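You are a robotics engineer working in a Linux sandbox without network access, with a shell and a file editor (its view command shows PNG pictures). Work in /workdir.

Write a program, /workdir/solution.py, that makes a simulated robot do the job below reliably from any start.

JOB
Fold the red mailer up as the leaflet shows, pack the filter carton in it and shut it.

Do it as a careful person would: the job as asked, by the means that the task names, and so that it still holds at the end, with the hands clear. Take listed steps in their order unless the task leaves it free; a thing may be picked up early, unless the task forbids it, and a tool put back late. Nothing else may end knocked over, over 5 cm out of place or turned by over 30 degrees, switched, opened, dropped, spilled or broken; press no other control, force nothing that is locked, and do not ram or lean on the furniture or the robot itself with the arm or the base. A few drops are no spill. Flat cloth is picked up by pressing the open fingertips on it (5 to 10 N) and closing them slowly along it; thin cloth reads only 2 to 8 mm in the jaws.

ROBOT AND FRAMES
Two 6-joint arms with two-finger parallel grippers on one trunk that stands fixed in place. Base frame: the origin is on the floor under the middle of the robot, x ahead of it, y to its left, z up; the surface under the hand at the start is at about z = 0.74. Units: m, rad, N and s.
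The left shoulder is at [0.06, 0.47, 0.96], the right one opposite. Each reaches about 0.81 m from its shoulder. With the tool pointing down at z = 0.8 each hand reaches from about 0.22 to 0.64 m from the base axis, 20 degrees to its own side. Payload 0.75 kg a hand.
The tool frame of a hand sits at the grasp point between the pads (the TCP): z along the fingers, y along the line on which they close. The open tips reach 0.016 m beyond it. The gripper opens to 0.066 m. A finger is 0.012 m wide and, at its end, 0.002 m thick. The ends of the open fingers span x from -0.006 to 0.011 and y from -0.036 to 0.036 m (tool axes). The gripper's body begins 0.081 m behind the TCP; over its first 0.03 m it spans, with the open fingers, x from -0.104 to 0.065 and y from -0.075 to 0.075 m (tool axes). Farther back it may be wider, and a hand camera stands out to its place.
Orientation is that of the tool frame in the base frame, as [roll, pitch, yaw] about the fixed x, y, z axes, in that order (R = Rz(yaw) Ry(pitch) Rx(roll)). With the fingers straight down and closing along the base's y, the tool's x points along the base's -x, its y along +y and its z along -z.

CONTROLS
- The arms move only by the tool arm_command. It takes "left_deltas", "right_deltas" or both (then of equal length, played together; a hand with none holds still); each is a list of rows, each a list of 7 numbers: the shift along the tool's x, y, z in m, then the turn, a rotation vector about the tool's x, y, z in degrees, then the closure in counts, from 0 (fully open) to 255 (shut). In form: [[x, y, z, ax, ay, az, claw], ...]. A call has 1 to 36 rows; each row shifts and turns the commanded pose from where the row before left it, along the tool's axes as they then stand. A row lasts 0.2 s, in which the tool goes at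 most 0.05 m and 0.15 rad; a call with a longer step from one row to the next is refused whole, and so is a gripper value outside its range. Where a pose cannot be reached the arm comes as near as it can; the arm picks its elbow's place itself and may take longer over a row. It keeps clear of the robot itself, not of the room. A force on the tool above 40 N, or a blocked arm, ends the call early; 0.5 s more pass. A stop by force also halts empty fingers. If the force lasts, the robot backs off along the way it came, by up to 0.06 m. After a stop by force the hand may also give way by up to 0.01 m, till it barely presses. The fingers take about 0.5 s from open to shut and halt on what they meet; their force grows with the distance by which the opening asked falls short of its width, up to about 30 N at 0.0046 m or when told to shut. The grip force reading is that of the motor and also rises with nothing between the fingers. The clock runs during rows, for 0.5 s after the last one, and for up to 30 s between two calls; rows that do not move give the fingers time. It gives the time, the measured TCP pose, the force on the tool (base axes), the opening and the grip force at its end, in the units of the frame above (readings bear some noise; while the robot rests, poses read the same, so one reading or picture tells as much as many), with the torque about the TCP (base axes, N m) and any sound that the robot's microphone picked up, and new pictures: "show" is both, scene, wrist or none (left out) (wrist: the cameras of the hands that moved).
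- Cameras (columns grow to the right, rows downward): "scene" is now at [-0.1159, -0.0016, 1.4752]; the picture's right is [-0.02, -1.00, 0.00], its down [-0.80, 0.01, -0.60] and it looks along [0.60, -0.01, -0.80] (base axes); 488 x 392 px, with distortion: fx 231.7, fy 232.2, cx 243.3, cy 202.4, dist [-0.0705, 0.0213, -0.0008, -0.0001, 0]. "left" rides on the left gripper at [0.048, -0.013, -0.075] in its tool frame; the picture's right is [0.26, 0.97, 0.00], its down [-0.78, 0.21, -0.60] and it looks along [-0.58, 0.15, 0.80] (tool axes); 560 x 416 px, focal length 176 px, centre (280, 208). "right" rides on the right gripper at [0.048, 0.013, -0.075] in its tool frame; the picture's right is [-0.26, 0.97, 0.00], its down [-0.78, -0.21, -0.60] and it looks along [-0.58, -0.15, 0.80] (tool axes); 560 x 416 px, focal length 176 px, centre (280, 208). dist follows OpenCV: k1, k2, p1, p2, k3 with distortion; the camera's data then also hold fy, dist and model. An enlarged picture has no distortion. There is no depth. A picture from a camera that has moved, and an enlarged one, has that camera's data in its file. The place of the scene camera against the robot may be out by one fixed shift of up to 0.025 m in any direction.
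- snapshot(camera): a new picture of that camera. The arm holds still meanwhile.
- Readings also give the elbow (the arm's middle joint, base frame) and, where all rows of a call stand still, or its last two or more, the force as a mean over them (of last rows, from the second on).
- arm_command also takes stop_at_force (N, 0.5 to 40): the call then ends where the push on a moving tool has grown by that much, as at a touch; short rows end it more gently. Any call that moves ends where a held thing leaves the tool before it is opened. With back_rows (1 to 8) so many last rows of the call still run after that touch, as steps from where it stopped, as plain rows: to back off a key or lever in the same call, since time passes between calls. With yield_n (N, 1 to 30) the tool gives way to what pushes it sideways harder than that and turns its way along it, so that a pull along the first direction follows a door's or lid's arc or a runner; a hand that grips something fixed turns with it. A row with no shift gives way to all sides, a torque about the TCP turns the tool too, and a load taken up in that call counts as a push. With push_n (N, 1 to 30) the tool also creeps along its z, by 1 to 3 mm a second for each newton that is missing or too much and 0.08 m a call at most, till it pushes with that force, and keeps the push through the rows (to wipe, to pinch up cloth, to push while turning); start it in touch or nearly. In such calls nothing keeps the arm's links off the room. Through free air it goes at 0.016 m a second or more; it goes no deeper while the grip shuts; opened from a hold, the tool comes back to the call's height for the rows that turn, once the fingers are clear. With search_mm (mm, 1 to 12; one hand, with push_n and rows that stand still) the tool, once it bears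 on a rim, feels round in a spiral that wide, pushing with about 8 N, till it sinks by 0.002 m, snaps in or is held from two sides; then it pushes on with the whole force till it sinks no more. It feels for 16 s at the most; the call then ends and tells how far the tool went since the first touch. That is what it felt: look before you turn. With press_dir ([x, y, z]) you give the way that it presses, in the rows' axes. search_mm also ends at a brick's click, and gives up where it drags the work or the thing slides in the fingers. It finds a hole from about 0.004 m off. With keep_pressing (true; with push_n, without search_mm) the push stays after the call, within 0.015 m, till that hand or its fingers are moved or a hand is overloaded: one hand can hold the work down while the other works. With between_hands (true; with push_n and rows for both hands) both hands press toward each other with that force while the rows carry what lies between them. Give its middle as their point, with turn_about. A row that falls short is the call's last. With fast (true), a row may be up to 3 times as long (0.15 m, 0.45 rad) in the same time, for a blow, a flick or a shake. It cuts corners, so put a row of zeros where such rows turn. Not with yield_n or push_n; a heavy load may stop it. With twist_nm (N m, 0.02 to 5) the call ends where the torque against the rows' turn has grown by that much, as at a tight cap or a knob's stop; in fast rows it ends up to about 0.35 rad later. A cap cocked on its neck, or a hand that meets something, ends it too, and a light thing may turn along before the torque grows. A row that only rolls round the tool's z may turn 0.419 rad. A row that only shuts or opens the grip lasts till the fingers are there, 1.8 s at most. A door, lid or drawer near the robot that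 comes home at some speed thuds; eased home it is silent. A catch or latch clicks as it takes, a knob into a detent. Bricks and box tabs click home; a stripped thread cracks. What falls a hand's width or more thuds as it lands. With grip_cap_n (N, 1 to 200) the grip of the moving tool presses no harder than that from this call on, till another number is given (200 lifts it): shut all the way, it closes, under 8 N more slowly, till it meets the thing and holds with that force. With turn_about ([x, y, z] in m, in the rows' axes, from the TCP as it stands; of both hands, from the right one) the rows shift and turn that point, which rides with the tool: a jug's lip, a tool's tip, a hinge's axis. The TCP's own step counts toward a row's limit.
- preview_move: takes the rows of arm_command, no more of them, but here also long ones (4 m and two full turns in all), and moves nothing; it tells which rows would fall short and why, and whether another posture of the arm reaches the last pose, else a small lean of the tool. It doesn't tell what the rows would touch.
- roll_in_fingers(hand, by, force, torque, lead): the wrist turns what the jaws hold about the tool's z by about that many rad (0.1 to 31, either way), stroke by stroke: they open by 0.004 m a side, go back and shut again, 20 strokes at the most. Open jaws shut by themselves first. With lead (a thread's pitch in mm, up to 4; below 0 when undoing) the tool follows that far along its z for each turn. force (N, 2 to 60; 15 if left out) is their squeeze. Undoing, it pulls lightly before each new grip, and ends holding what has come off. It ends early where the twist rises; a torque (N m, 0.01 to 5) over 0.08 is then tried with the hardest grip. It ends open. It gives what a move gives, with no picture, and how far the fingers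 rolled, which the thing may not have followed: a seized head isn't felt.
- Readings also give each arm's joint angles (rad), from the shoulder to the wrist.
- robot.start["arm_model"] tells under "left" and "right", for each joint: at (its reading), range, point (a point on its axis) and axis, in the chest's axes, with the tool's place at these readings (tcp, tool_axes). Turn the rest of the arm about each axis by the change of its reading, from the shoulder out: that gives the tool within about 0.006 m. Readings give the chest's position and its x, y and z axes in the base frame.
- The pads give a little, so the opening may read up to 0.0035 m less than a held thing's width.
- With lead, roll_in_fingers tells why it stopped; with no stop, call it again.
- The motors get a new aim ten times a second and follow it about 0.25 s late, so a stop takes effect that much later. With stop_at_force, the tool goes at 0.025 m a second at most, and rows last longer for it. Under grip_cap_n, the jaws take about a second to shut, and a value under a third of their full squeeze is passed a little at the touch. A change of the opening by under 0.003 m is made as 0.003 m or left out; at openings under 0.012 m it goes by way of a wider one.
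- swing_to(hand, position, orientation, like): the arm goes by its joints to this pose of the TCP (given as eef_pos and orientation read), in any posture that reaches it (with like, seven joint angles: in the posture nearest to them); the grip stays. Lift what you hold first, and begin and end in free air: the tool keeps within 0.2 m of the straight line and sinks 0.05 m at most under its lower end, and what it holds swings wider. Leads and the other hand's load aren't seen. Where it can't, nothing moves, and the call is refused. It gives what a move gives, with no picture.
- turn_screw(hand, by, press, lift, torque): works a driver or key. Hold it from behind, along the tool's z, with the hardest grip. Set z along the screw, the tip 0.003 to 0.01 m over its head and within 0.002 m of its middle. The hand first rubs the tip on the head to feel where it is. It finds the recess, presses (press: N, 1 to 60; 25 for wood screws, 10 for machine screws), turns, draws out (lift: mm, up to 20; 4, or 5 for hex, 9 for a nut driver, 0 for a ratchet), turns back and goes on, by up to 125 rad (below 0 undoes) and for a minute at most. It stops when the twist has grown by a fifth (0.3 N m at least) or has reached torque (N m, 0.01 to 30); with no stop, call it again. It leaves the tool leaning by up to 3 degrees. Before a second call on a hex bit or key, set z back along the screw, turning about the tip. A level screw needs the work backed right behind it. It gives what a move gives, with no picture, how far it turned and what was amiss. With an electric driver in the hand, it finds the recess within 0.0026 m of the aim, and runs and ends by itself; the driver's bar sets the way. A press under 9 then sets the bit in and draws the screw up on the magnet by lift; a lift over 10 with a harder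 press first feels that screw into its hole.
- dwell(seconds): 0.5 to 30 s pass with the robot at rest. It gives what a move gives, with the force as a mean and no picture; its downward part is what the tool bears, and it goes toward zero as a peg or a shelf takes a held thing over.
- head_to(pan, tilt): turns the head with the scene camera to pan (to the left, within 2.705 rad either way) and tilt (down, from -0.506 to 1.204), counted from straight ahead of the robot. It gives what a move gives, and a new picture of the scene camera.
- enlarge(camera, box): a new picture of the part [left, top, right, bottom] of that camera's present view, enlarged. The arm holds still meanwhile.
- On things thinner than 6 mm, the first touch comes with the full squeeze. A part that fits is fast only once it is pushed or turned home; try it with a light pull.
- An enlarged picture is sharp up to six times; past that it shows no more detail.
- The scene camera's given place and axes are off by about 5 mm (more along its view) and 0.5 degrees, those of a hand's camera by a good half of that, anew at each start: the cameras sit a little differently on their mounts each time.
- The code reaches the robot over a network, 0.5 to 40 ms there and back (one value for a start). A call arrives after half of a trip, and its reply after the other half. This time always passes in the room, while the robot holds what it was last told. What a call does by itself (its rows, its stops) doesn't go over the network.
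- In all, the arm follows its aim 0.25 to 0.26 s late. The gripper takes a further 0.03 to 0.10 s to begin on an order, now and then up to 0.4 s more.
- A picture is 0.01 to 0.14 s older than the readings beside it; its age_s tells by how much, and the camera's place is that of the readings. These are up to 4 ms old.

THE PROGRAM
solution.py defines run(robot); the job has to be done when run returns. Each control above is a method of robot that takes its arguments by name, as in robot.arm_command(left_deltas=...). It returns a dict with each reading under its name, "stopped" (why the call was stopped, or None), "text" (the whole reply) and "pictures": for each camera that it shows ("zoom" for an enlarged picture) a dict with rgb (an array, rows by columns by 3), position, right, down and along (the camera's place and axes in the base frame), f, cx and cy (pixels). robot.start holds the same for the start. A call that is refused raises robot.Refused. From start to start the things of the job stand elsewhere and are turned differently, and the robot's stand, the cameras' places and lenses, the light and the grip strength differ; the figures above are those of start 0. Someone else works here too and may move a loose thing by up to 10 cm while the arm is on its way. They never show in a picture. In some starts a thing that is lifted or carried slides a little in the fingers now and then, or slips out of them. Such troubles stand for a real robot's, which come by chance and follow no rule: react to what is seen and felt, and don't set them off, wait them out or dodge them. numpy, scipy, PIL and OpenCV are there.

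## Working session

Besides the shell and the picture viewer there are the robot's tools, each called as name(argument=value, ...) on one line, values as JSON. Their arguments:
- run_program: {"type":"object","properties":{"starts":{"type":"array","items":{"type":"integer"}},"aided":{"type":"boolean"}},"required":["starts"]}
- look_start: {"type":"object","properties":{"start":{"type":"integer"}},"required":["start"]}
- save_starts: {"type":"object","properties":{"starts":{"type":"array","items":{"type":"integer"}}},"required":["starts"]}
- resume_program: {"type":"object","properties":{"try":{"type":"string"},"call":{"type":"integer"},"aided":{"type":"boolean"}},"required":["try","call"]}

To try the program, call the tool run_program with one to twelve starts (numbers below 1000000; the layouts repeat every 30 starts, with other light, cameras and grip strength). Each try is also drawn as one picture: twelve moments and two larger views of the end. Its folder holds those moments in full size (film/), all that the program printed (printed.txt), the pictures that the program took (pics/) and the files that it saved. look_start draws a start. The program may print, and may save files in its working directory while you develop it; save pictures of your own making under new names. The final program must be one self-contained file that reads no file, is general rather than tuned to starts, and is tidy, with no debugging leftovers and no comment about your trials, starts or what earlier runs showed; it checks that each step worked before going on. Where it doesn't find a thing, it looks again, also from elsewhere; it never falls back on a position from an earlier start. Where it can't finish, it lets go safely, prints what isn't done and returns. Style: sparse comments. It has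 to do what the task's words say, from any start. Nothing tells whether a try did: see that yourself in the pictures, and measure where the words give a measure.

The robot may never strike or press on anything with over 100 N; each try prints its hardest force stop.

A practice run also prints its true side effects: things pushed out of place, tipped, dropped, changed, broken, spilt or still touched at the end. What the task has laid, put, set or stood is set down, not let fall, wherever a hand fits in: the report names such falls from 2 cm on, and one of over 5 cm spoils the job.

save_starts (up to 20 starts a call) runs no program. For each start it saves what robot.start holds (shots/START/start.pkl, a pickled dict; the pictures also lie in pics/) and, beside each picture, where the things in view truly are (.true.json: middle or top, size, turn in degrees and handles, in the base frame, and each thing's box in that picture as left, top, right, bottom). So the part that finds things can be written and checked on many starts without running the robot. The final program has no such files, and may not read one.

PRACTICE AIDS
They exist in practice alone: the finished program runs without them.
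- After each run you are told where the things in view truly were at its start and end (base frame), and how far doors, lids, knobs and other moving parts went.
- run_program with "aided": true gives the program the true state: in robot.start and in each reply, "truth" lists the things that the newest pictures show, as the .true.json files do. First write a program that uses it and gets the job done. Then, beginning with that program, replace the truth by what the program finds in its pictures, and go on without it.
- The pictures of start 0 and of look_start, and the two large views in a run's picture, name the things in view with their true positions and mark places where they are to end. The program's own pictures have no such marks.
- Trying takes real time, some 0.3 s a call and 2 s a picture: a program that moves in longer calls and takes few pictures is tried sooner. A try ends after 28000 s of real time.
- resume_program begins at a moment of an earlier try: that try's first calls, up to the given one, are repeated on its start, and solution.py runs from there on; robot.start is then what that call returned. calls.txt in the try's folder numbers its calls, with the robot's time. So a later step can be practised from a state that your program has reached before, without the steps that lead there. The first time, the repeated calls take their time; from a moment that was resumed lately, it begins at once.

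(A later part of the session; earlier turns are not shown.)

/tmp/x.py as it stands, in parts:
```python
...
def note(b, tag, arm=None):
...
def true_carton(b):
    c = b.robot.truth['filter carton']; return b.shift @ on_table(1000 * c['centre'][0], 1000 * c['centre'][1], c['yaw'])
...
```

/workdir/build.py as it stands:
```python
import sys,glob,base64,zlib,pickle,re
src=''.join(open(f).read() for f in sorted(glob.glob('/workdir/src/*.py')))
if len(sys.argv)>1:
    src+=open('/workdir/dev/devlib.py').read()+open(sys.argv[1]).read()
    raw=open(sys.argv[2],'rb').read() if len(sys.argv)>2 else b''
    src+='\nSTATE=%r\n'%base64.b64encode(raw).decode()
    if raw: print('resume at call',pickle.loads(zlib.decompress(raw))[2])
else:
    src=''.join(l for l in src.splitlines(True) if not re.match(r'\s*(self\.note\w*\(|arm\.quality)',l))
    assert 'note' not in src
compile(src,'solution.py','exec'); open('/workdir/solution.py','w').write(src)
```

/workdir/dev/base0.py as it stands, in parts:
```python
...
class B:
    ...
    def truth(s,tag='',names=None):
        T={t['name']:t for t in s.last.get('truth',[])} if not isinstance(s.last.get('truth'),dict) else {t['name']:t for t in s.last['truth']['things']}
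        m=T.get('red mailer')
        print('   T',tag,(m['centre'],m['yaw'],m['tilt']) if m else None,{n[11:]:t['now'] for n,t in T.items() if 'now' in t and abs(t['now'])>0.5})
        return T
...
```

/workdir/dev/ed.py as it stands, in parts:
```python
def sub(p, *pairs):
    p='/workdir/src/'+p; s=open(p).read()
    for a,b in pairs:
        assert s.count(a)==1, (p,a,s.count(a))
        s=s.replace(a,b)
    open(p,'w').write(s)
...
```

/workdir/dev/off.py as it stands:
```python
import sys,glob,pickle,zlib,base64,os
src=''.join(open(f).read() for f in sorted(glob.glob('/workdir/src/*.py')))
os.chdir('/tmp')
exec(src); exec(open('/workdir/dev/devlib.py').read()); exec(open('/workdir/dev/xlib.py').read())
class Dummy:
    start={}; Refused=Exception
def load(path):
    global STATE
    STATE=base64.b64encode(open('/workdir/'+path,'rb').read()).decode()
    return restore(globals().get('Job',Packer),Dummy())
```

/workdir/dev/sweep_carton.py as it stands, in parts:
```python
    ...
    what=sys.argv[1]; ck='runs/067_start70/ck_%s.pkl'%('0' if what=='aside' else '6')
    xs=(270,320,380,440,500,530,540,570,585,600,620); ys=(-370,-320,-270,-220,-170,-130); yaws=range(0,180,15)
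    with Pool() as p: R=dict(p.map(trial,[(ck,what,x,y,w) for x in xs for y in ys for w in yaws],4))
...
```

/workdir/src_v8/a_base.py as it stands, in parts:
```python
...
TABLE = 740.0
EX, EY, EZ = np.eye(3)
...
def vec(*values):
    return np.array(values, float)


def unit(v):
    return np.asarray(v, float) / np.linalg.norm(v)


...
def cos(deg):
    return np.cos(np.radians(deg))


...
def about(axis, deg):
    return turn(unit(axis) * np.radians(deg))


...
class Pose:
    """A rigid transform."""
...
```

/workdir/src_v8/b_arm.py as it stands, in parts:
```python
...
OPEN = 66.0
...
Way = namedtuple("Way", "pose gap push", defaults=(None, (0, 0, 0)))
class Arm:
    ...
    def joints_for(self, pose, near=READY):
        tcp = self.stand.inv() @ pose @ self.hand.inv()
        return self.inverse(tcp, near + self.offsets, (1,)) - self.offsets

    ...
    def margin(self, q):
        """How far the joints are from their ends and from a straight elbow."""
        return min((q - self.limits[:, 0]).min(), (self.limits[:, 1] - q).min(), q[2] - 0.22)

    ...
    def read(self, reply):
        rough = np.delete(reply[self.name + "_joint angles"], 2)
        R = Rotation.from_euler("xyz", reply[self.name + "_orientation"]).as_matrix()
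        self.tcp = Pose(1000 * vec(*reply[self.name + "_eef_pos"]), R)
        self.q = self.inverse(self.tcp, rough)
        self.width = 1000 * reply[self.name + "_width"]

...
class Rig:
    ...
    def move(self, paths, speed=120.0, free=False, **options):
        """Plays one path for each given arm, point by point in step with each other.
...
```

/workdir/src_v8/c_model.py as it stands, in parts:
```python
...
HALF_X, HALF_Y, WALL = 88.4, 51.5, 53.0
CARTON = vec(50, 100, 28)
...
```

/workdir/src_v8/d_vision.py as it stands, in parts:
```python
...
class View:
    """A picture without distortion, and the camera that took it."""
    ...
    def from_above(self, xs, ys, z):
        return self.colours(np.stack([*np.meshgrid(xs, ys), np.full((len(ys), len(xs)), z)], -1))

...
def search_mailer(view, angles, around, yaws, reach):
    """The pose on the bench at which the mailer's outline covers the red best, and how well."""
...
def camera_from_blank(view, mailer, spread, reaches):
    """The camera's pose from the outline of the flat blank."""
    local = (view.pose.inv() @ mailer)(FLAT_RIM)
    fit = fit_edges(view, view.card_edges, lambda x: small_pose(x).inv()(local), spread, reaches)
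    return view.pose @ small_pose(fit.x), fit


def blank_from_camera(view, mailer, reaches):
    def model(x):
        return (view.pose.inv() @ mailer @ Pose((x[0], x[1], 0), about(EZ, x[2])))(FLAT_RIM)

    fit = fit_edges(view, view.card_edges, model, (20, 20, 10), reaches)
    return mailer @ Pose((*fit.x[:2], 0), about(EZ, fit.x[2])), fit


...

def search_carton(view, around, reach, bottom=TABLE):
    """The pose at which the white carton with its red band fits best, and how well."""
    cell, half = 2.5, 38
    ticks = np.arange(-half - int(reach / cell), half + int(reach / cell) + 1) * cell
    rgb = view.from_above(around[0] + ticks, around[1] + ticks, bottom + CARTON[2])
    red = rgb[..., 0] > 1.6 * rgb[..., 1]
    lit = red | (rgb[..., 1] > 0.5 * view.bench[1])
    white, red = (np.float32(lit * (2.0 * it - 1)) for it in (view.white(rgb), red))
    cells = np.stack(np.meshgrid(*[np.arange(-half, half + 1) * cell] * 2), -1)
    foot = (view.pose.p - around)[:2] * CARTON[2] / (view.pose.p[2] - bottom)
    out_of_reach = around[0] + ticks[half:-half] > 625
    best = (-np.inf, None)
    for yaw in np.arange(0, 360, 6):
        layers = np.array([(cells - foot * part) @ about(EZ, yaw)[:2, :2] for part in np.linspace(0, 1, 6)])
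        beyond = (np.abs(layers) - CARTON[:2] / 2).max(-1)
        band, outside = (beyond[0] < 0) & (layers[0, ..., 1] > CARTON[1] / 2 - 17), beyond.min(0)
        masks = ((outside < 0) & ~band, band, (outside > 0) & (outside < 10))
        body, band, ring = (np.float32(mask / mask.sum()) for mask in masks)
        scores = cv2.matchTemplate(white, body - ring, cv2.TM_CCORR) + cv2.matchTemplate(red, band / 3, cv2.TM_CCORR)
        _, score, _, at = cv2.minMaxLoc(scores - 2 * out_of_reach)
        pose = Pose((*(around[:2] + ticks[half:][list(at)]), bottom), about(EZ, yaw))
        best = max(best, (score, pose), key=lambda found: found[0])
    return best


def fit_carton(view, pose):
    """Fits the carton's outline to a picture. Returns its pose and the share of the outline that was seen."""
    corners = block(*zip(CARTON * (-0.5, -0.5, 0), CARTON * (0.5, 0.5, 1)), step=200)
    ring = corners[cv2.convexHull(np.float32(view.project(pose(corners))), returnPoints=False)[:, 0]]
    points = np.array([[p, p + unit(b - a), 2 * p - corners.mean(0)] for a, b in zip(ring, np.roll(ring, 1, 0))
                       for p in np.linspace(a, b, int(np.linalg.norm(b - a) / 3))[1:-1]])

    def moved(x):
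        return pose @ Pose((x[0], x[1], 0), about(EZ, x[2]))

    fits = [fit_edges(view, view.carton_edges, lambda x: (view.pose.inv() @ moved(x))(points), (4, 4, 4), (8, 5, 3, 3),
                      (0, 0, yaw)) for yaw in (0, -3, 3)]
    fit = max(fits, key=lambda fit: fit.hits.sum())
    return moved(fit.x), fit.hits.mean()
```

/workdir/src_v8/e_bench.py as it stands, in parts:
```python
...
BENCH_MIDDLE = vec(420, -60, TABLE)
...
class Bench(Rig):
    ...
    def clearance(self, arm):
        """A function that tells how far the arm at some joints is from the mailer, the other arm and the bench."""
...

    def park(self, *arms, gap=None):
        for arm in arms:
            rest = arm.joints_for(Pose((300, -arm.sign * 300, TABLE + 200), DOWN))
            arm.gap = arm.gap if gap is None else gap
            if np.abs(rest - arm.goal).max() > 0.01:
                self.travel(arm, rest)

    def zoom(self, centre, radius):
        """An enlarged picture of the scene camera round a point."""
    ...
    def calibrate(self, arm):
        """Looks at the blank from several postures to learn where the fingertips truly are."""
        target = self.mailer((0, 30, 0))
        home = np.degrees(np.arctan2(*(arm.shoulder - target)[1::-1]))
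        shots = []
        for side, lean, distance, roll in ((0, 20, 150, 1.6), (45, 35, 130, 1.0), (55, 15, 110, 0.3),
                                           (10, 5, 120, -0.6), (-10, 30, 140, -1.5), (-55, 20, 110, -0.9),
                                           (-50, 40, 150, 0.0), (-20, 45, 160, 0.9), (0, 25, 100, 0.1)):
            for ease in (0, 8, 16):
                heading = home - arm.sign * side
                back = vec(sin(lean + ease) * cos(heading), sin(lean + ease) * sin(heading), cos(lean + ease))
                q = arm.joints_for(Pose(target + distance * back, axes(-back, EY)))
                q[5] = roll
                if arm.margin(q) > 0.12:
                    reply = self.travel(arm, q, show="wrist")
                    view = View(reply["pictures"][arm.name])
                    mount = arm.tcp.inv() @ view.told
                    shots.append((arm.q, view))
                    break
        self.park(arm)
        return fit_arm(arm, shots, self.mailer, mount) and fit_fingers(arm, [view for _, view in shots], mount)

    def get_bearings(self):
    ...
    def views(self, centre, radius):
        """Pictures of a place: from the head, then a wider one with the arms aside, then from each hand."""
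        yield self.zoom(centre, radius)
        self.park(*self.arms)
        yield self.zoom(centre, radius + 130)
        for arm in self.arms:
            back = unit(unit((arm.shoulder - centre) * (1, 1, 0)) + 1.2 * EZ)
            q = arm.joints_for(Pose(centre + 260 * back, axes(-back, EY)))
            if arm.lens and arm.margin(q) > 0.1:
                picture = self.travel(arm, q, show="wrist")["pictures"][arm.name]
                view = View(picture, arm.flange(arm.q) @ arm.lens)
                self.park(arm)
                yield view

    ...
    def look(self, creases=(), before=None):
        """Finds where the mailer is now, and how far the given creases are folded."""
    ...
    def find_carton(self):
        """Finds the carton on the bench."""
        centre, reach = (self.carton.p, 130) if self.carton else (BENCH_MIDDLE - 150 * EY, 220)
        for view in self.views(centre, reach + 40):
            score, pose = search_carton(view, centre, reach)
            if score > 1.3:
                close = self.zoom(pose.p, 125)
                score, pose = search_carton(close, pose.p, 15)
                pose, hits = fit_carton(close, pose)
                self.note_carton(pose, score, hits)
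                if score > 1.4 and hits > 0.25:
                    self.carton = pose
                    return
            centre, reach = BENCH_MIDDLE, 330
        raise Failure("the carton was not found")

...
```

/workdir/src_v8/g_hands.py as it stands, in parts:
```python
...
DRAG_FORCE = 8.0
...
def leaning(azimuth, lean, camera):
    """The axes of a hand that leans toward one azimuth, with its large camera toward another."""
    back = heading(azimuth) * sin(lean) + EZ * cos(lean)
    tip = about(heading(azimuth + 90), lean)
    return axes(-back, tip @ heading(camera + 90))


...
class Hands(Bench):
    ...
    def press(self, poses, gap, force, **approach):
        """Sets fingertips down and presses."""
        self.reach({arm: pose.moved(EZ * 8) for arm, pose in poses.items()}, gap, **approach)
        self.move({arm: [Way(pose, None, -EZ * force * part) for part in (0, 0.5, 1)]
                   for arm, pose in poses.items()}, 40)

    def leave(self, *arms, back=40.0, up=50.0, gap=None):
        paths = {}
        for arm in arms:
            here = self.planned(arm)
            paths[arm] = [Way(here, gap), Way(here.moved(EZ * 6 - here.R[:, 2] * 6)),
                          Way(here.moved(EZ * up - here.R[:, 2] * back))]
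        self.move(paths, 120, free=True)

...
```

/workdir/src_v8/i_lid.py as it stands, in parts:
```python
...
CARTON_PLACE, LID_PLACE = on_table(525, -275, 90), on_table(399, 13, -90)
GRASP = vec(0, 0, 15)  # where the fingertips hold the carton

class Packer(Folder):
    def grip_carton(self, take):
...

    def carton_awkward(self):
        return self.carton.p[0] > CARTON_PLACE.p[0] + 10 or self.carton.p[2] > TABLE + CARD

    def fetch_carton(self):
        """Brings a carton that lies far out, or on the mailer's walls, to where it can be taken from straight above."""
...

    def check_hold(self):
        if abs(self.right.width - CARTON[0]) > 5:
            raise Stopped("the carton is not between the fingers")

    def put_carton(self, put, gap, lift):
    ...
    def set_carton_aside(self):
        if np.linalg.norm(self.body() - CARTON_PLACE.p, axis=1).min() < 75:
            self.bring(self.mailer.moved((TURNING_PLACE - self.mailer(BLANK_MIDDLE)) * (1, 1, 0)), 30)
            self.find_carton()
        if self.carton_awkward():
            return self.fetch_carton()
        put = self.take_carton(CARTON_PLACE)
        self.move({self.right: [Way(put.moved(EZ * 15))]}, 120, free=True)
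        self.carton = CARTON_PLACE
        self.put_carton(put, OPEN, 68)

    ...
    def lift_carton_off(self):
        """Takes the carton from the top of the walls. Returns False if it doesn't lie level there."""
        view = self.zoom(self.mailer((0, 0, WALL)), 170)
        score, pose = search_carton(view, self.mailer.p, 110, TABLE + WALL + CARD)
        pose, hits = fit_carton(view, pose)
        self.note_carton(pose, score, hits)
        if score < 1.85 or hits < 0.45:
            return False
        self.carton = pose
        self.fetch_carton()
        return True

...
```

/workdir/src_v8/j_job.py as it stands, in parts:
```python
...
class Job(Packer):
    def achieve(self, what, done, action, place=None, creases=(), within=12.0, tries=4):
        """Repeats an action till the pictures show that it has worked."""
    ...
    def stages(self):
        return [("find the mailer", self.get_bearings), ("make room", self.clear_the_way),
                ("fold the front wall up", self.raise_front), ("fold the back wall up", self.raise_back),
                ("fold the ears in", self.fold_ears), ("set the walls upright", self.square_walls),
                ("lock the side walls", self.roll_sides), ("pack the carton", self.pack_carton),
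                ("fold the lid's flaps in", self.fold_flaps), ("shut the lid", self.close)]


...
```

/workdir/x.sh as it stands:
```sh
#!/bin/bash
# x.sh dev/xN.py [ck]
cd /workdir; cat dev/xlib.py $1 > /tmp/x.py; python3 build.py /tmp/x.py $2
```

```bash
cd /workdir && cat > dev/t132.py <<'E'
exec(open('/workdir/dev/off.py').read())
import json
from PIL import Image
def pic(run,name):
    d=json.load(open(f'/workdir/runs/{run}/pics/{name}.json')); d['rgb']=np.array(Image.open(f'/workdir/runs/{run}/pics/{name}.png').convert('RGB')); return d
def eye_of(run):
    import glob
    zs=sorted(os.path.basename(f)[:-4] for f in glob.glob(f'/workdir/runs/{run}/pics/*_zoom.png'))
    middle = vec(400, 0, TABLE)
    score, pose = search_mailer(View(pic(run,zs[0])), {}, middle, np.arange(-180, 180, 4), 280)
    view=View(pic(run,zs[1]))
    pose, _ = blank_from_camera(view, pose, (16, 12, 8, 6))
    eye, fit = camera_from_blank(view, pose, np.r_[[25] * 3, np.radians([1.5] * 3)], (10, 8, 5, 3, 3, 3))
    return eye,pose
if __name__=='__main__':
    run='082_start132'
    eye,pose=eye_of(run); print(eye.p,pose.p,pose.yaw)
    for n,c,r in ((334,vec(524,-291,TABLE),130),(343,vec(524,-291,TABLE),130),(344,vec(524,-291,TABLE),130),(344,BENCH_MIDDLE,330)):
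        v=View(pic(run,f'{n}_zoom'),eye)
        s,p=search_carton(v,c,r); print(n,s,p.p,p.yaw)
E
python3 dev/t132.py; grep -h "found" runs/067_*/log.txt | head -20
```

```text
[ -91.3  -13.5 1461.1] [411.8 -68.2 740. ] -101.42043514838383
334 1.8751798868179321 [ 549. -306.  740.] 150.0
343 0.9878726005554199 [ 624.  -293.5  740. ] 174.0
344 1.060422658920288 [ 624.  -293.5  740. ] 168.0
344 1.1339352130889893 [ 625.  -292.5  740. ] 162.0
[5] found [380.1  99.2 740. ] 136.4 shift (array([4.1, 4.2, 0. ]), np.float64(-1.5755921730251146))
[5] found [349.7  29.9 740. ] -112.6 shift (array([12.7,  9.9,  0. ]), np.float64(-0.6468147384534859))
[5] found [350.8  40.4 740. ] -82.3 shift (array([ 3.8, 11.4,  0. ]), np.float64(-0.2982134398712333))
[5] found [431.2 -21.8 740. ] -26.0 shift (array([3.2, 9.2, 0. ]), np.float64(0.005991562928670646))
[5] found [307.1 -26.8 740. ] -99.9 shift (array([-1.9,  6.2,  0. ]), np.float64(0.08830412922424102))
[5] found [349.7  46.7 740. ] -109.8 shift (array([12.7,  7.7,  0. ]), np.float64(0.21034187960123063))
[5] found [392.8  57.5 740. ] -64.6 shift (array([12.8, 19.5,  0. ]), np.float64(0.40933473481402416))
[5] found [393.2 -46.7 740. ] -101.2 shift (array([6.2, 5.3, 0. ]), np.float64(-0.24790651643559158))
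[5] found [404.9 -17.8 740. ] 135.0 shift (array([ 3.9, -3.8,  0. ]), np.float64(0.02156312667864313))
[5] found [331.5 -29.8 740. ] -98.7 shift (array([-3.5,  9.2,  0. ]), np.float64(-0.68833082743933))
[5] found [342.6 -35.9 740. ] -110.0 shift (array([  2.6, -14.9,   0. ]), np.float64(0.04834202575403879))
[5] found [431.  -20.6 740. ] -26.8 shift (array([20. , -0.6,  0. ]), np.float64(-0.8448254886867801))
```

```bash
cd /workdir && cat > dev/t133.py <<'E'
exec(open('/workdir/dev/t132.py').read().split("if __name__")[0])
from multiprocessing import Pool
import inspect
code=open('/workdir/src/d_vision.py').read()
code=code[code.index('def search_carton'):code.index('def fit_carton')]
exec(code.replace('search_carton','search_far').replace('> 625','< 630'))
exec(code.replace('search_carton','search_free').replace('> 625','> 9999'))
def one(run):
    try: eye,pose=eye_of(run)
    except Exception as e: return run,None
    zs=sorted(os.path.basename(f)[:-4] for f in glob.glob(f'/workdir/runs/{run}/pics/*_zoom.png'))
    v=View(pic(run,zs[0]),eye)
    s,p=search_far(v,vec(560,-60,TABLE),300)
    q,h=fit_carton(v,p)
    s2,p2=search_carton(v,BENCH_MIDDLE,330)
    return run,(s,p.p[:2],p.yaw,h,s2,p2.p[:2])
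if __name__=='__main__':
    runs=[os.path.basename(r) for k in ('070','078','082') for r in sorted(glob.glob(f'/workdir/runs/{k}_*'))]
    with Pool() as P:
        for run,r in P.map(one,runs): print(run, r and 'far %.2f %s %.0f h%.2f | real %.2f %s'%r)
    run='082_start132'; eye,pose=eye_of(run)
    for n,c,r in ((343,vec(549,-306,TABLE),130),(344,BENCH_MIDDLE,330)):
        v=View(pic(run,f'{n}_zoom'),eye)
        s,p=search_free(v,c,r); print(n,s,p.p,p.yaw,fit_carton(v,p)[1])
    v=View(pic(run,'343_zoom'),eye)
    for uv in ((172,70),(2,60)):
        d=eye.R@np.r_[(vec(*uv)-v.centre)/v.f,1]; print(eye.p+d*(TABLE-eye.p[2])/d[2])
E
nproc; time python3 dev/t133.py
```

```text
2
070_start107 far 1.32 [670.   42.5] 180 h0.41 | real 1.76 [ 477.5 -232.5]
070_start108 far 1.33 [ 705. -155.] -174 h0.31 | real 1.45 [ 345.  -282.5]
070_start109 far 1.33 [682.5  -5. ] -174 h0.37 | real 1.45 [ 410. -330.]
070_start110 far 1.31 [660.  35.] -168 h0.33 | real 1.65 [ 335.  -252.5]
070_start111 far 1.34 [677.5 -47.5] -174 h0.33 | real 1.81 [ 445.  -272.5]
070_start112 far 1.30 [707.5 117.5] -174 h0.40 | real 1.85 [ 517.5 -240. ]
070_start113 far 1.38 [705.   97.5] 0 h0.32 | real 1.92 [ 345. -255.]
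070_start114 far 1.34 [712.5  10. ] -174 h0.37 | real 1.77 [ 412.5 -255. ]
070_start115 far 1.32 [707.5 122.5] -174 h0.40 | real 1.76 [ 340.  -267.5]
070_start116 far 1.31 [655.    2.5] 180 h0.39 | real 1.43 [ 282.5 -250. ]
070_start117 far 1.33 [642.5 -75. ] 180 h0.38 | real 1.82 [ 535.  -237.5]
070_start118 far 1.30 [717.5  72.5] -174 h0.40 | real 1.69 [ 555. -275.]
078_start120 far 1.32 [650. -45.] 174 h0.41 | real 1.65 [ 502.5 -252.5]
078_start121 far 1.34 [677.5 122.5] 174 h0.39 | real 1.98 [ 300.  -267.5]
078_start122 far 1.32 [730.  25.] -174 h0.33 | real 1.70 [ 445. -265.]
078_start123 far 1.33 [702.5 -70. ] -174 h0.33 | real 1.78 [ 397.5 -232.5]
078_start124 far 1.36 [687.5 -55. ] -174 h0.32 | real 1.75 [ 440. -240.]
078_start125 far 1.33 [710.   72.5] -174 h0.40 | real 1.81 [ 415. -295.]
078_start126 far 1.35 [672.5 -35. ] 174 h0.39 | real 1.73 [ 350.  -252.5]
078_start127 far 1.30 [667.5  27.5] 174 h0.41 | real 1.85 [ 467.5 -277.5]
078_start128 far 1.30 [712.5  47.5] 174 h0.40 | real 1.77 [ 412.5 -230. ]
078_start129 far 1.33 [742.5  72.5] -174 h0.39 | real 1.62 [ 515. -265.]
078_start130 far 1.28 [715.   0.] 174 h0.41 | real 1.54 [ 487.5 -267.5]
078_start131 far 1.33 [655.   12.5] 0 h0.32 | real 1.97 [ 472.5 -272.5]
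082_start132 far 1.29 [755.  -22.5] -174 h0.37 | real 1.44 [ 547.5 -305. ]
082_start133 far 1.32 [ 800.  -112.5] -174 h0.32 | real 1.72 [ 422.5 -315. ]
082_start134 far 1.04 [ 717.5 -247.5] 78 h0.37 | real 1.64 [ 467.5 -255. ]
082_start135 far 1.32 [692.5 -37.5] -168 h0.37 | real 1.72 [ 435.  -252.5]
082_start136 far 1.31 [652.5  25. ] -174 h0.39 | real 1.80 [ 467.5 -262.5]
082_start137 far 1.30 [662.5  30. ] -174 h0.38 | real 1.67 [ 472.5 -247.5]
082_start138 far 1.34 [ 715. -160.] -174 h0.33 | real 1.69 [ 355.  -287.5]
082_start139 far 1.31 [672.5  12.5] -174 h0.33 | real 1.57 [ 397.5 -317.5]
082_start140 far 1.33 [682.5  30. ] -174 h0.38 | real 1.68 [ 357.5 -255. ]
082_start141 far 1.35 [675.  -42.5] -174 h0.33 | real 1.77 [ 440. -265.]
082_start142 far 1.29 [697.5 115. ] -174 h0.41 | real 1.74 [ 507.5 -245. ]
082_start143 far 1.29 [710.  65.] 180 h0.40 | real 1.80 [ 352.5 -260. ]
343 1.8792914152145386 [ 641.5 -298.5  740. ] 150.0 0.7884615384615384
344 1.395687460899353 [ 632.5 -292.5  740. ] 156.0 1.0
[ 720.9 -269.7  740. ]
[ 736.1 -103.9  740. ]
real	0m21.009s
user	0m36.707s
sys	0m0.559s
```

```bash
cd /workdir && cat > dev/t134.py <<'E'
exec(open('/workdir/dev/t132.py').read().split("if __name__")[0])
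from multiprocessing import Pool
def one(run):
    eye,pose=eye_of(run)
    zs=sorted(os.path.basename(f)[:-4] for f in glob.glob(f'/workdir/runs/{run}/pics/*_zoom.png'))
    v=View(pic(run,zs[0]),eye)
    xs=np.arange(850,200,-2.5); ys=np.arange(350,-480,-2.5)
    rgb=v.from_above(xs,ys,TABLE).transpose(1,0,2)
    im=np.uint8(np.clip(rgb,0,255)).copy()
    for x in (600,650,700): im[np.abs(xs-x).argmin(),::4]=(0,0,255)
    for y in (-200,-300,-400): im[::4,np.abs(ys-y).argmin()]=(0,0,255)
    cv2.putText(im,run[-3:],(4,250),0,0.6,(255,255,0),2)
    return im
runs=[os.path.basename(r) for k in ('070','078','082') for r in sorted(glob.glob(f'/workdir/runs/{k}_*'))][:30]
with Pool() as P: ims=P.map(one,runs)
m=np.vstack([np.hstack(ims[k:k+6]) for k in range(0,30,6)])
Image.fromarray(m).save('/workdir/pics/leaf.png'); print(m.shape)
E
python3 dev/t134.py; grep -n "CARTON *=" src/*.py; grep -n "_PLACE" src/h_walls.py | head
```

```text
(1300, 1992, 3)
src/c_model.py:7:CARTON = vec(50, 100, 28)
6:FRONT_PLACE, BACK_PLACE, TRAY_PLACE = on_table(372, -50, 0), on_table(343, -30, -32), on_table(408, 12, -90)
```

View /workdir/pics/leaf.png

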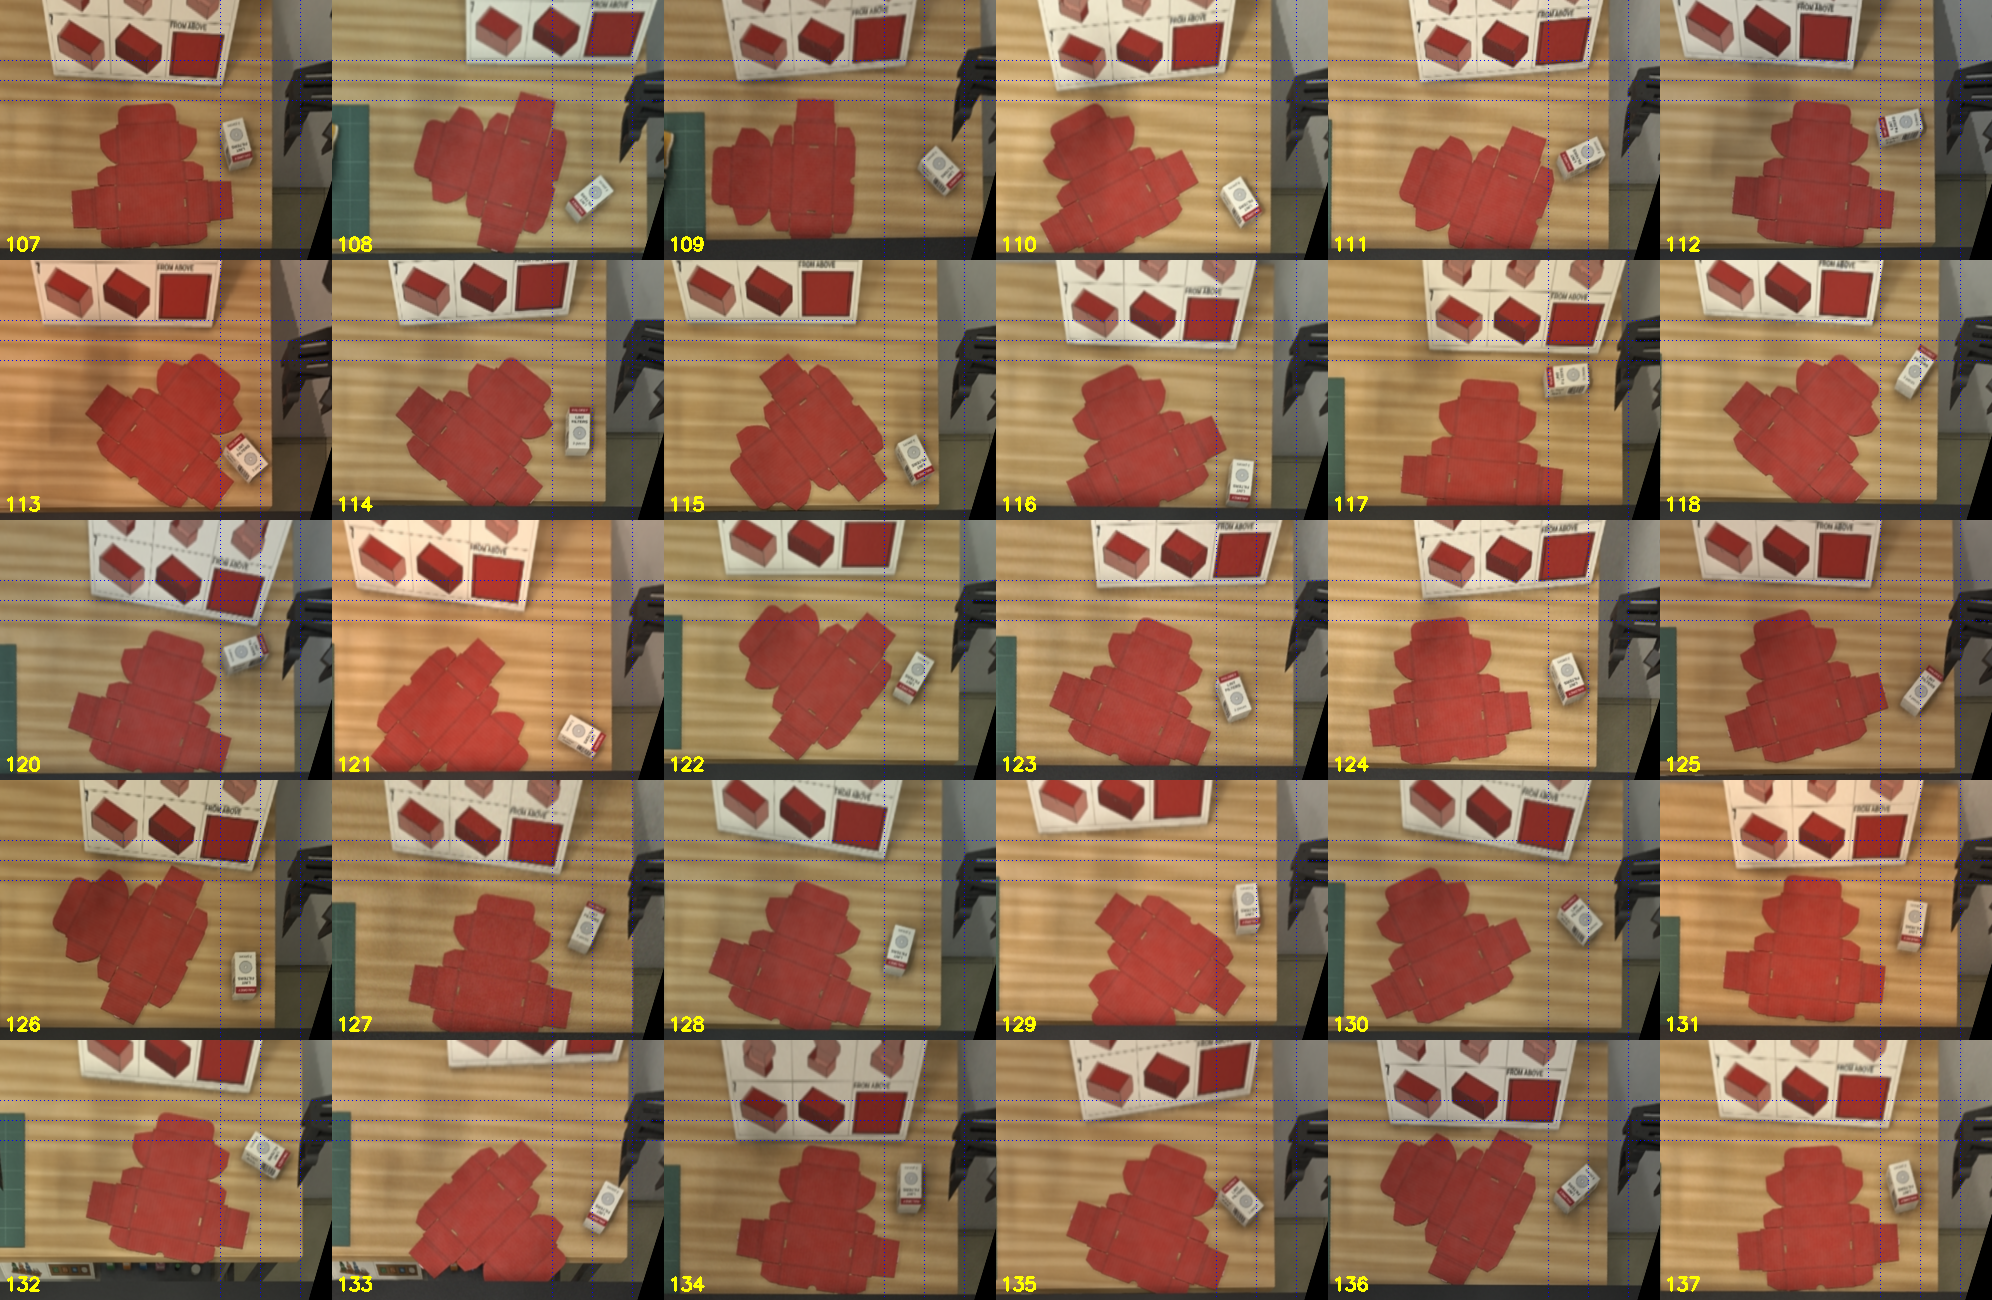

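```bash
cd /workdir && cat dev/ed.py && grep -h "CARTON" runs/06[0-9]_*/log.txt runs/07*/log.txt runs/08*/log.txt 2>/dev/null | awk '{for(i=1;i<=NF;i++){if($i~/^s[0-9]/)s=substr($i,2); if($i~/^h[0-9]/)h=substr($i,2)}; if(s>0) print s,h}' | sort -n | head -20
python3 - <<'E'
exec(open('/workdir/dev/ed.py').read())
sub('d_vision.py',
("""    out_of_reach = around[0] + ticks[half:-half] > 625
""","""    doubt = np.maximum(around[0] + ticks[half:-half] - 590, 0) / 250  # far out, the leaflet is white and red too
"""),
("scores - 2 * out_of_reach","scores - doubt"))
sub('e_bench.py',
("""    def park(self, *arms, gap=None):""","""    def park(self, *arms, gap=None, aside=300):"""),
("-arm.sign * 300, TABLE + 200","-arm.sign * aside, TABLE + 200"),
("""from the head, then a wider one with the arms aside, then from each hand.\"\"\"
        yield self.zoom(centre, radius)
        self.park(*self.arms)
        yield self.zoom(centre, radius + 130)
""","""from the head, then wider ones with the arms aside, then from each hand.\"\"\"
        yield self.zoom(centre, radius)
        for aside in (300, 400):
            self.park(*self.arms, aside=aside)
            yield self.zoom(centre, radius + 130)
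"""),
("""                self.park(arm)
                yield view
""","""                self.park(arm, aside=400)
                yield view
"""),
("            if score > 1.3:\n","            if score > 1.1:\n"),
("if score > 1.4 and hits > 0.25:","if score + hits > 1.7 and hits > 0.25:"))
s=open('src/i_lid.py').read()
a,b=s.index("    def carton_awkward"),s.index("    def check_hold")
s=s[:a]+'''    def carton_far_out(self):
        return self.carton.p[0] > CARTON_PLACE.p[0] + 10

    def draw_carton_in(self):
        """Slides the carton to where it can be taken from straight above, leaning the hand away from the leaflet."""
        arm, shift = self.right, NEARER_PLACE - self.carton.p
        spots = np.linspace(0, shift, 4) + self.carton(CARTON * EZ)
        poses = [Pose(spot, leaning(200, np.interp(spot[0], (500, 640), (10, 30)), -90)) for spot in spots]
        self.press({arm: poses[0]}, 0, DRAG_FORCE, back=0, up=45, watch=self.watch_carton)
        self.move({arm: [Way(pose, None, DRAG_FORCE * (0.45 * unit(shift) - EZ)) for pose in poses]}, 60)
        self.note("drawn", arm)
        self.carton = self.carton.moved(shift)
        self.leave(arm, back=0, up=60)

'''+s[b:]
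s=s.replace('''        if self.carton_awkward():
            return self.fetch_carton()
''','''        if self.carton_far_out():
            return self.draw_carton_in()
''')
s=s.replace('''        self.carton = pose
        self.fetch_carton()
        return True
''','''        self.carton, shift = pose, NEARER_PLACE - pose.p
        measure = self.clearance(arm)

        def ease(grip):
            first = arm.joints_for(grip.moved(EZ * 35))
            last = arm.joints_for(grip.moved(EZ * 35 + shift), first)
            return min(12, *(min(measure(q), 100 * arm.margin(q), 100 * (q[4] - 0.2)) for q in (first, last)))

        take = max((Pose(pose(GRASP), about(EY, -8) @ pose.R @ leaning(90, tilt, camera))
                    for tilt, camera in product((0, -15, 15, -28, 28), (90, 270))), key=ease)
        self.grip_carton(take)
        self.move({arm: [Way(take.moved(shift * (1, 1, 0) + EZ * 15))]}, 120, free=True)
        self.carton = pose.moved(shift)
        self.put_carton(take.moved(shift), OPEN, 68)
        return True
''')
s=s.replace('''        view = self.zoom(self.mailer((0, 0, WALL)), 170)
''','''        arm, view = self.right, self.zoom(self.mailer((0, 0, WALL)), 170)
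''')
s=s.replace('''GRASP = vec(0, 0, 15)''','''NEARER_PLACE = CARTON_PLACE.p - 20 * EX
GRASP = vec(0, 0, 15)''')
open('src/i_lid.py','w').write(s)
E
diff -r src_v8 src | head -150
```

```text
def sub(p, *pairs):
    p='/workdir/src/'+p; s=open(p).read()
    for a,b in pairs:
        assert s.count(a)==1, (p,a,s.count(a))
        s=s.replace(a,b)
    open(p,'w').write(s)
def between(p, start, end, new):
    p='/workdir/src/'+p; s=open(p).read(); i=s.index(start); j=s.index(end,i) if end else len(s)
    open(p,'w').write(s[:i]+new+s[j:])
0.00 0.06
0.00 0.09
0.00 0.39
0.00 0.47
0.00 0.49
0.00 0.50
0.00 0.54
0.00 0.54
0.00 0.54
0.00 0.55
0.00 0.56
0.00 0.59
0.00 0.59
0.00 0.59
0.00 0.60
0.00 0.61
0.00 0.64
0.00 0.65
0.00 0.66
0.00 0.69
diff -r src_v8/d_vision.py src/d_vision.py
306c306
<     out_of_reach = around[0] + ticks[half:-half] > 625
---
>     doubt = np.maximum(around[0] + ticks[half:-half] - 590, 0) / 250  # far out, the leaflet is white and red too
315c315
<         _, score, _, at = cv2.minMaxLoc(scores - 2 * out_of_reach)
---
>         _, score, _, at = cv2.minMaxLoc(scores - doubt)
diff -r src_v8/e_bench.py src/e_bench.py
50c50
<     def park(self, *arms, gap=None):
---
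>     def park(self, *arms, gap=None, aside=300):
52c52
<             rest = arm.joints_for(Pose((300, -arm.sign * 300, TABLE + 200), DOWN))
---
>             rest = arm.joints_for(Pose((300, -arm.sign * aside, TABLE + 200), DOWN))
127c127
<         """Pictures of a place: from the head, then a wider one with the arms aside, then from each hand."""
---
>         """Pictures of a place: from the head, then wider ones with the arms aside, then from each hand."""
129,130c129,131
<         self.park(*self.arms)
<         yield self.zoom(centre, radius + 130)
---
>         for aside in (300, 400):
>             self.park(*self.arms, aside=aside)
>             yield self.zoom(centre, radius + 130)
137c138
<                 self.park(arm)
---
>                 self.park(arm, aside=400)
188c189
<             if score > 1.3:
---
>             if score > 1.1:
193c194
<                 if score > 1.4 and hits > 0.25:
---
>                 if score + hits > 1.7 and hits > 0.25:
diff -r src_v8/i_lid.py src/i_lid.py
5a6
> NEARER_PLACE = CARTON_PLACE.p - 20 * EX
43,44c44,45
<     def carton_awkward(self):
<         return self.carton.p[0] > CARTON_PLACE.p[0] + 10 or self.carton.p[2] > TABLE + CARD
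---
>     def carton_far_out(self):
>         return self.carton.p[0] > CARTON_PLACE.p[0] + 10
46,59c47,54
<     def fetch_carton(self):
<         """Brings a carton that lies far out, or on the mailer's walls, to where it can be taken from straight above."""
<         arm, shift = self.right, CARTON_PLACE.p - 20 * EX - self.carton.p
<         measure = self.clearance(arm)
< 
<         def ease(grip):
<             first = arm.joints_for(grip.moved(EZ * 35))
<             last = arm.joints_for(grip.moved(EZ * 35 + shift), first)
<             return min(12, *(min(measure(q), 100 * arm.margin(q), 100 * (q[4] - 0.2)) for q in (first, last)))
< 
<         take = max((Pose(self.carton(GRASP), about(EY, -8) @ self.carton.R @ leaning(90, tilt, camera))
<                     for tilt, camera in product((0, -15, 15, -28, 28), (90, 270))), key=ease)
<         self.grip_carton(take)
<         self.move({arm: [Way(take.moved(shift * (1, 1, 0) + EZ * 15))]}, 120, free=True)
---
>     def draw_carton_in(self):
>         """Slides the carton to where it can be taken from straight above, leaning the hand away from the leaflet."""
>         arm, shift = self.right, NEARER_PLACE - self.carton.p
>         spots = np.linspace(0, shift, 4) + self.carton(CARTON * EZ)
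>         poses = [Pose(spot, leaning(200, np.interp(spot[0], (500, 640), (10, 30)), -90)) for spot in spots]
>         self.press({arm: poses[0]}, 0, DRAG_FORCE, back=0, up=45, watch=self.watch_carton)
>         self.move({arm: [Way(pose, None, DRAG_FORCE * (0.45 * unit(shift) - EZ)) for pose in poses]}, 60)
>         self.note("drawn", arm)
61c56
<         self.put_carton(take.moved(shift), OPEN, 68)
---
>         self.leave(arm, back=0, up=60)
85,86c80,81
<         if self.carton_awkward():
<             return self.fetch_carton()
---
>         if self.carton_far_out():
>             return self.draw_carton_in()
99,100c94,95
<         if self.carton_awkward():
<             return self.fetch_carton()
---
>         if self.carton_far_out():
>             return self.draw_carton_in()
118c113
<         view = self.zoom(self.mailer((0, 0, WALL)), 170)
---
>         arm, view = self.right, self.zoom(self.mailer((0, 0, WALL)), 170)
124,125c119,132
<         self.carton = pose
<         self.fetch_carton()
---
>         self.carton, shift = pose, NEARER_PLACE - pose.p
>         measure = self.clearance(arm)
> 
>         def ease(grip):
>             first = arm.joints_for(grip.moved(EZ * 35))
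>             last = arm.joints_for(grip.moved(EZ * 35 + shift), first)
>             return min(12, *(min(measure(q), 100 * arm.margin(q), 100 * (q[4] - 0.2)) for q in (first, last)))
> 
>         take = max((Pose(pose(GRASP), about(EY, -8) @ pose.R @ leaning(90, tilt, camera))
>                     for tilt, camera in product((0, -15, 15, -28, 28), (90, 270))), key=ease)
>         self.grip_carton(take)
>         self.move({arm: [Way(take.moved(shift * (1, 1, 0) + EZ * 15))]}, 120, free=True)
>         self.carton = pose.moved(shift)
>         self.put_carton(take.moved(shift), OPEN, 68)
```

```bash
cd /workdir && grep -h "CARTON" runs/06[0-9]_*/log.txt runs/07*/log.txt runs/08*/log.txt 2>/dev/null | grep -v "s0.00" | awk '{for(i=1;i<=NF;i++){if($i~/^s[0-9]/)s=substr($i,2); if($i~/^h[0-9]/)h=substr($i,2)}; print s+h,s,h}' | sort -n | head -5
sed -i 's/xs=(270,320,380,440,500,530,540,570,585,600,620)/xs=(500,530,540,570,600,620,640,660)/; s/yaws=range(0,180,15)/yaws=range(0,180,45)/' dev/sweep_carton.py; python3 dev/sweep_carton.py aside; python3 dev/sweep_carton.py pack
cat > dev/x45.py <<'E'
TESTS={(502,-252):(555,-240),(535,-237):(585,-237),(467,-255):(540,-230),(472,-272):(578,-230),(445,-272):(625,-250),(397,-232):(640,-250),(547,-305):(530,-372),(445,-265):(520,-355),(415,-295):(430,-352),(412,-230):(560,-332)}
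def experiment(b):
    global NEARER_PLACE
    if not stages(b, 0, 0): return
    b.find_carton(); old=b.carton
    key=min(TESTS,key=lambda k:np.linalg.norm(old.p[:2]-k)); keep=NEARER_PLACE; NEARER_PLACE=vec(*TESTS[key],TABLE)
    log('target',key,NEARER_PLACE)
    b.draw_carton_in(); b.park(*b.arms); 
    b.carton=b.carton.moved(80*unit(old.p-NEARER_PLACE)); NEARER_PLACE=keep
    b.look(); log('#### test')
    def done():
        b.find_carton(); c=b.robot.truth['filter carton']; log('TRUE',true_carton(b).p,c['yaw'],c['tilt'])
        return np.linalg.norm(b.carton.p-CARTON_PLACE.p)<14 and abs(cos(b.carton.yaw))<0.1
    try: b.achieve('test',done,b.set_carton_aside,tries=5); print('OK')
    except Failure as e: print('FAIL',e)
E
./x.sh dev/x45.py
```

```text
2.04 1.60 0.44
2.48 1.93 0.55
2.5 1.96 0.54
2.51 1.86 0.65
2.55 1.76 0.79
500 .... .... .... .... .... ....
530 .... .... .... .... .... ....
540 .... .... .... .... .... ....
570 .... .... .... .... .... ....
600 .... .... .... .... .... ....
620 .... .... .... LLLL LLLL LLLL
640 .... .... .... LLLL LLLL LLLL
660 .... .... LLLL LLLL LLLL LLLL
Counter()
500 .... .... .... .... ---- ----
530 .... .... .... .... .... ----
540 .... .... .... .... .... ----
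570 .... .... .... .... .... ....
600 .... .... .... .... .... ....
620 .... .... .... LLLL LLLL LLLL
640 .... .... .... LLLL LLLL LLLL
660 .... .... LLLL LLLL LLLL LLLL
Counter()
```

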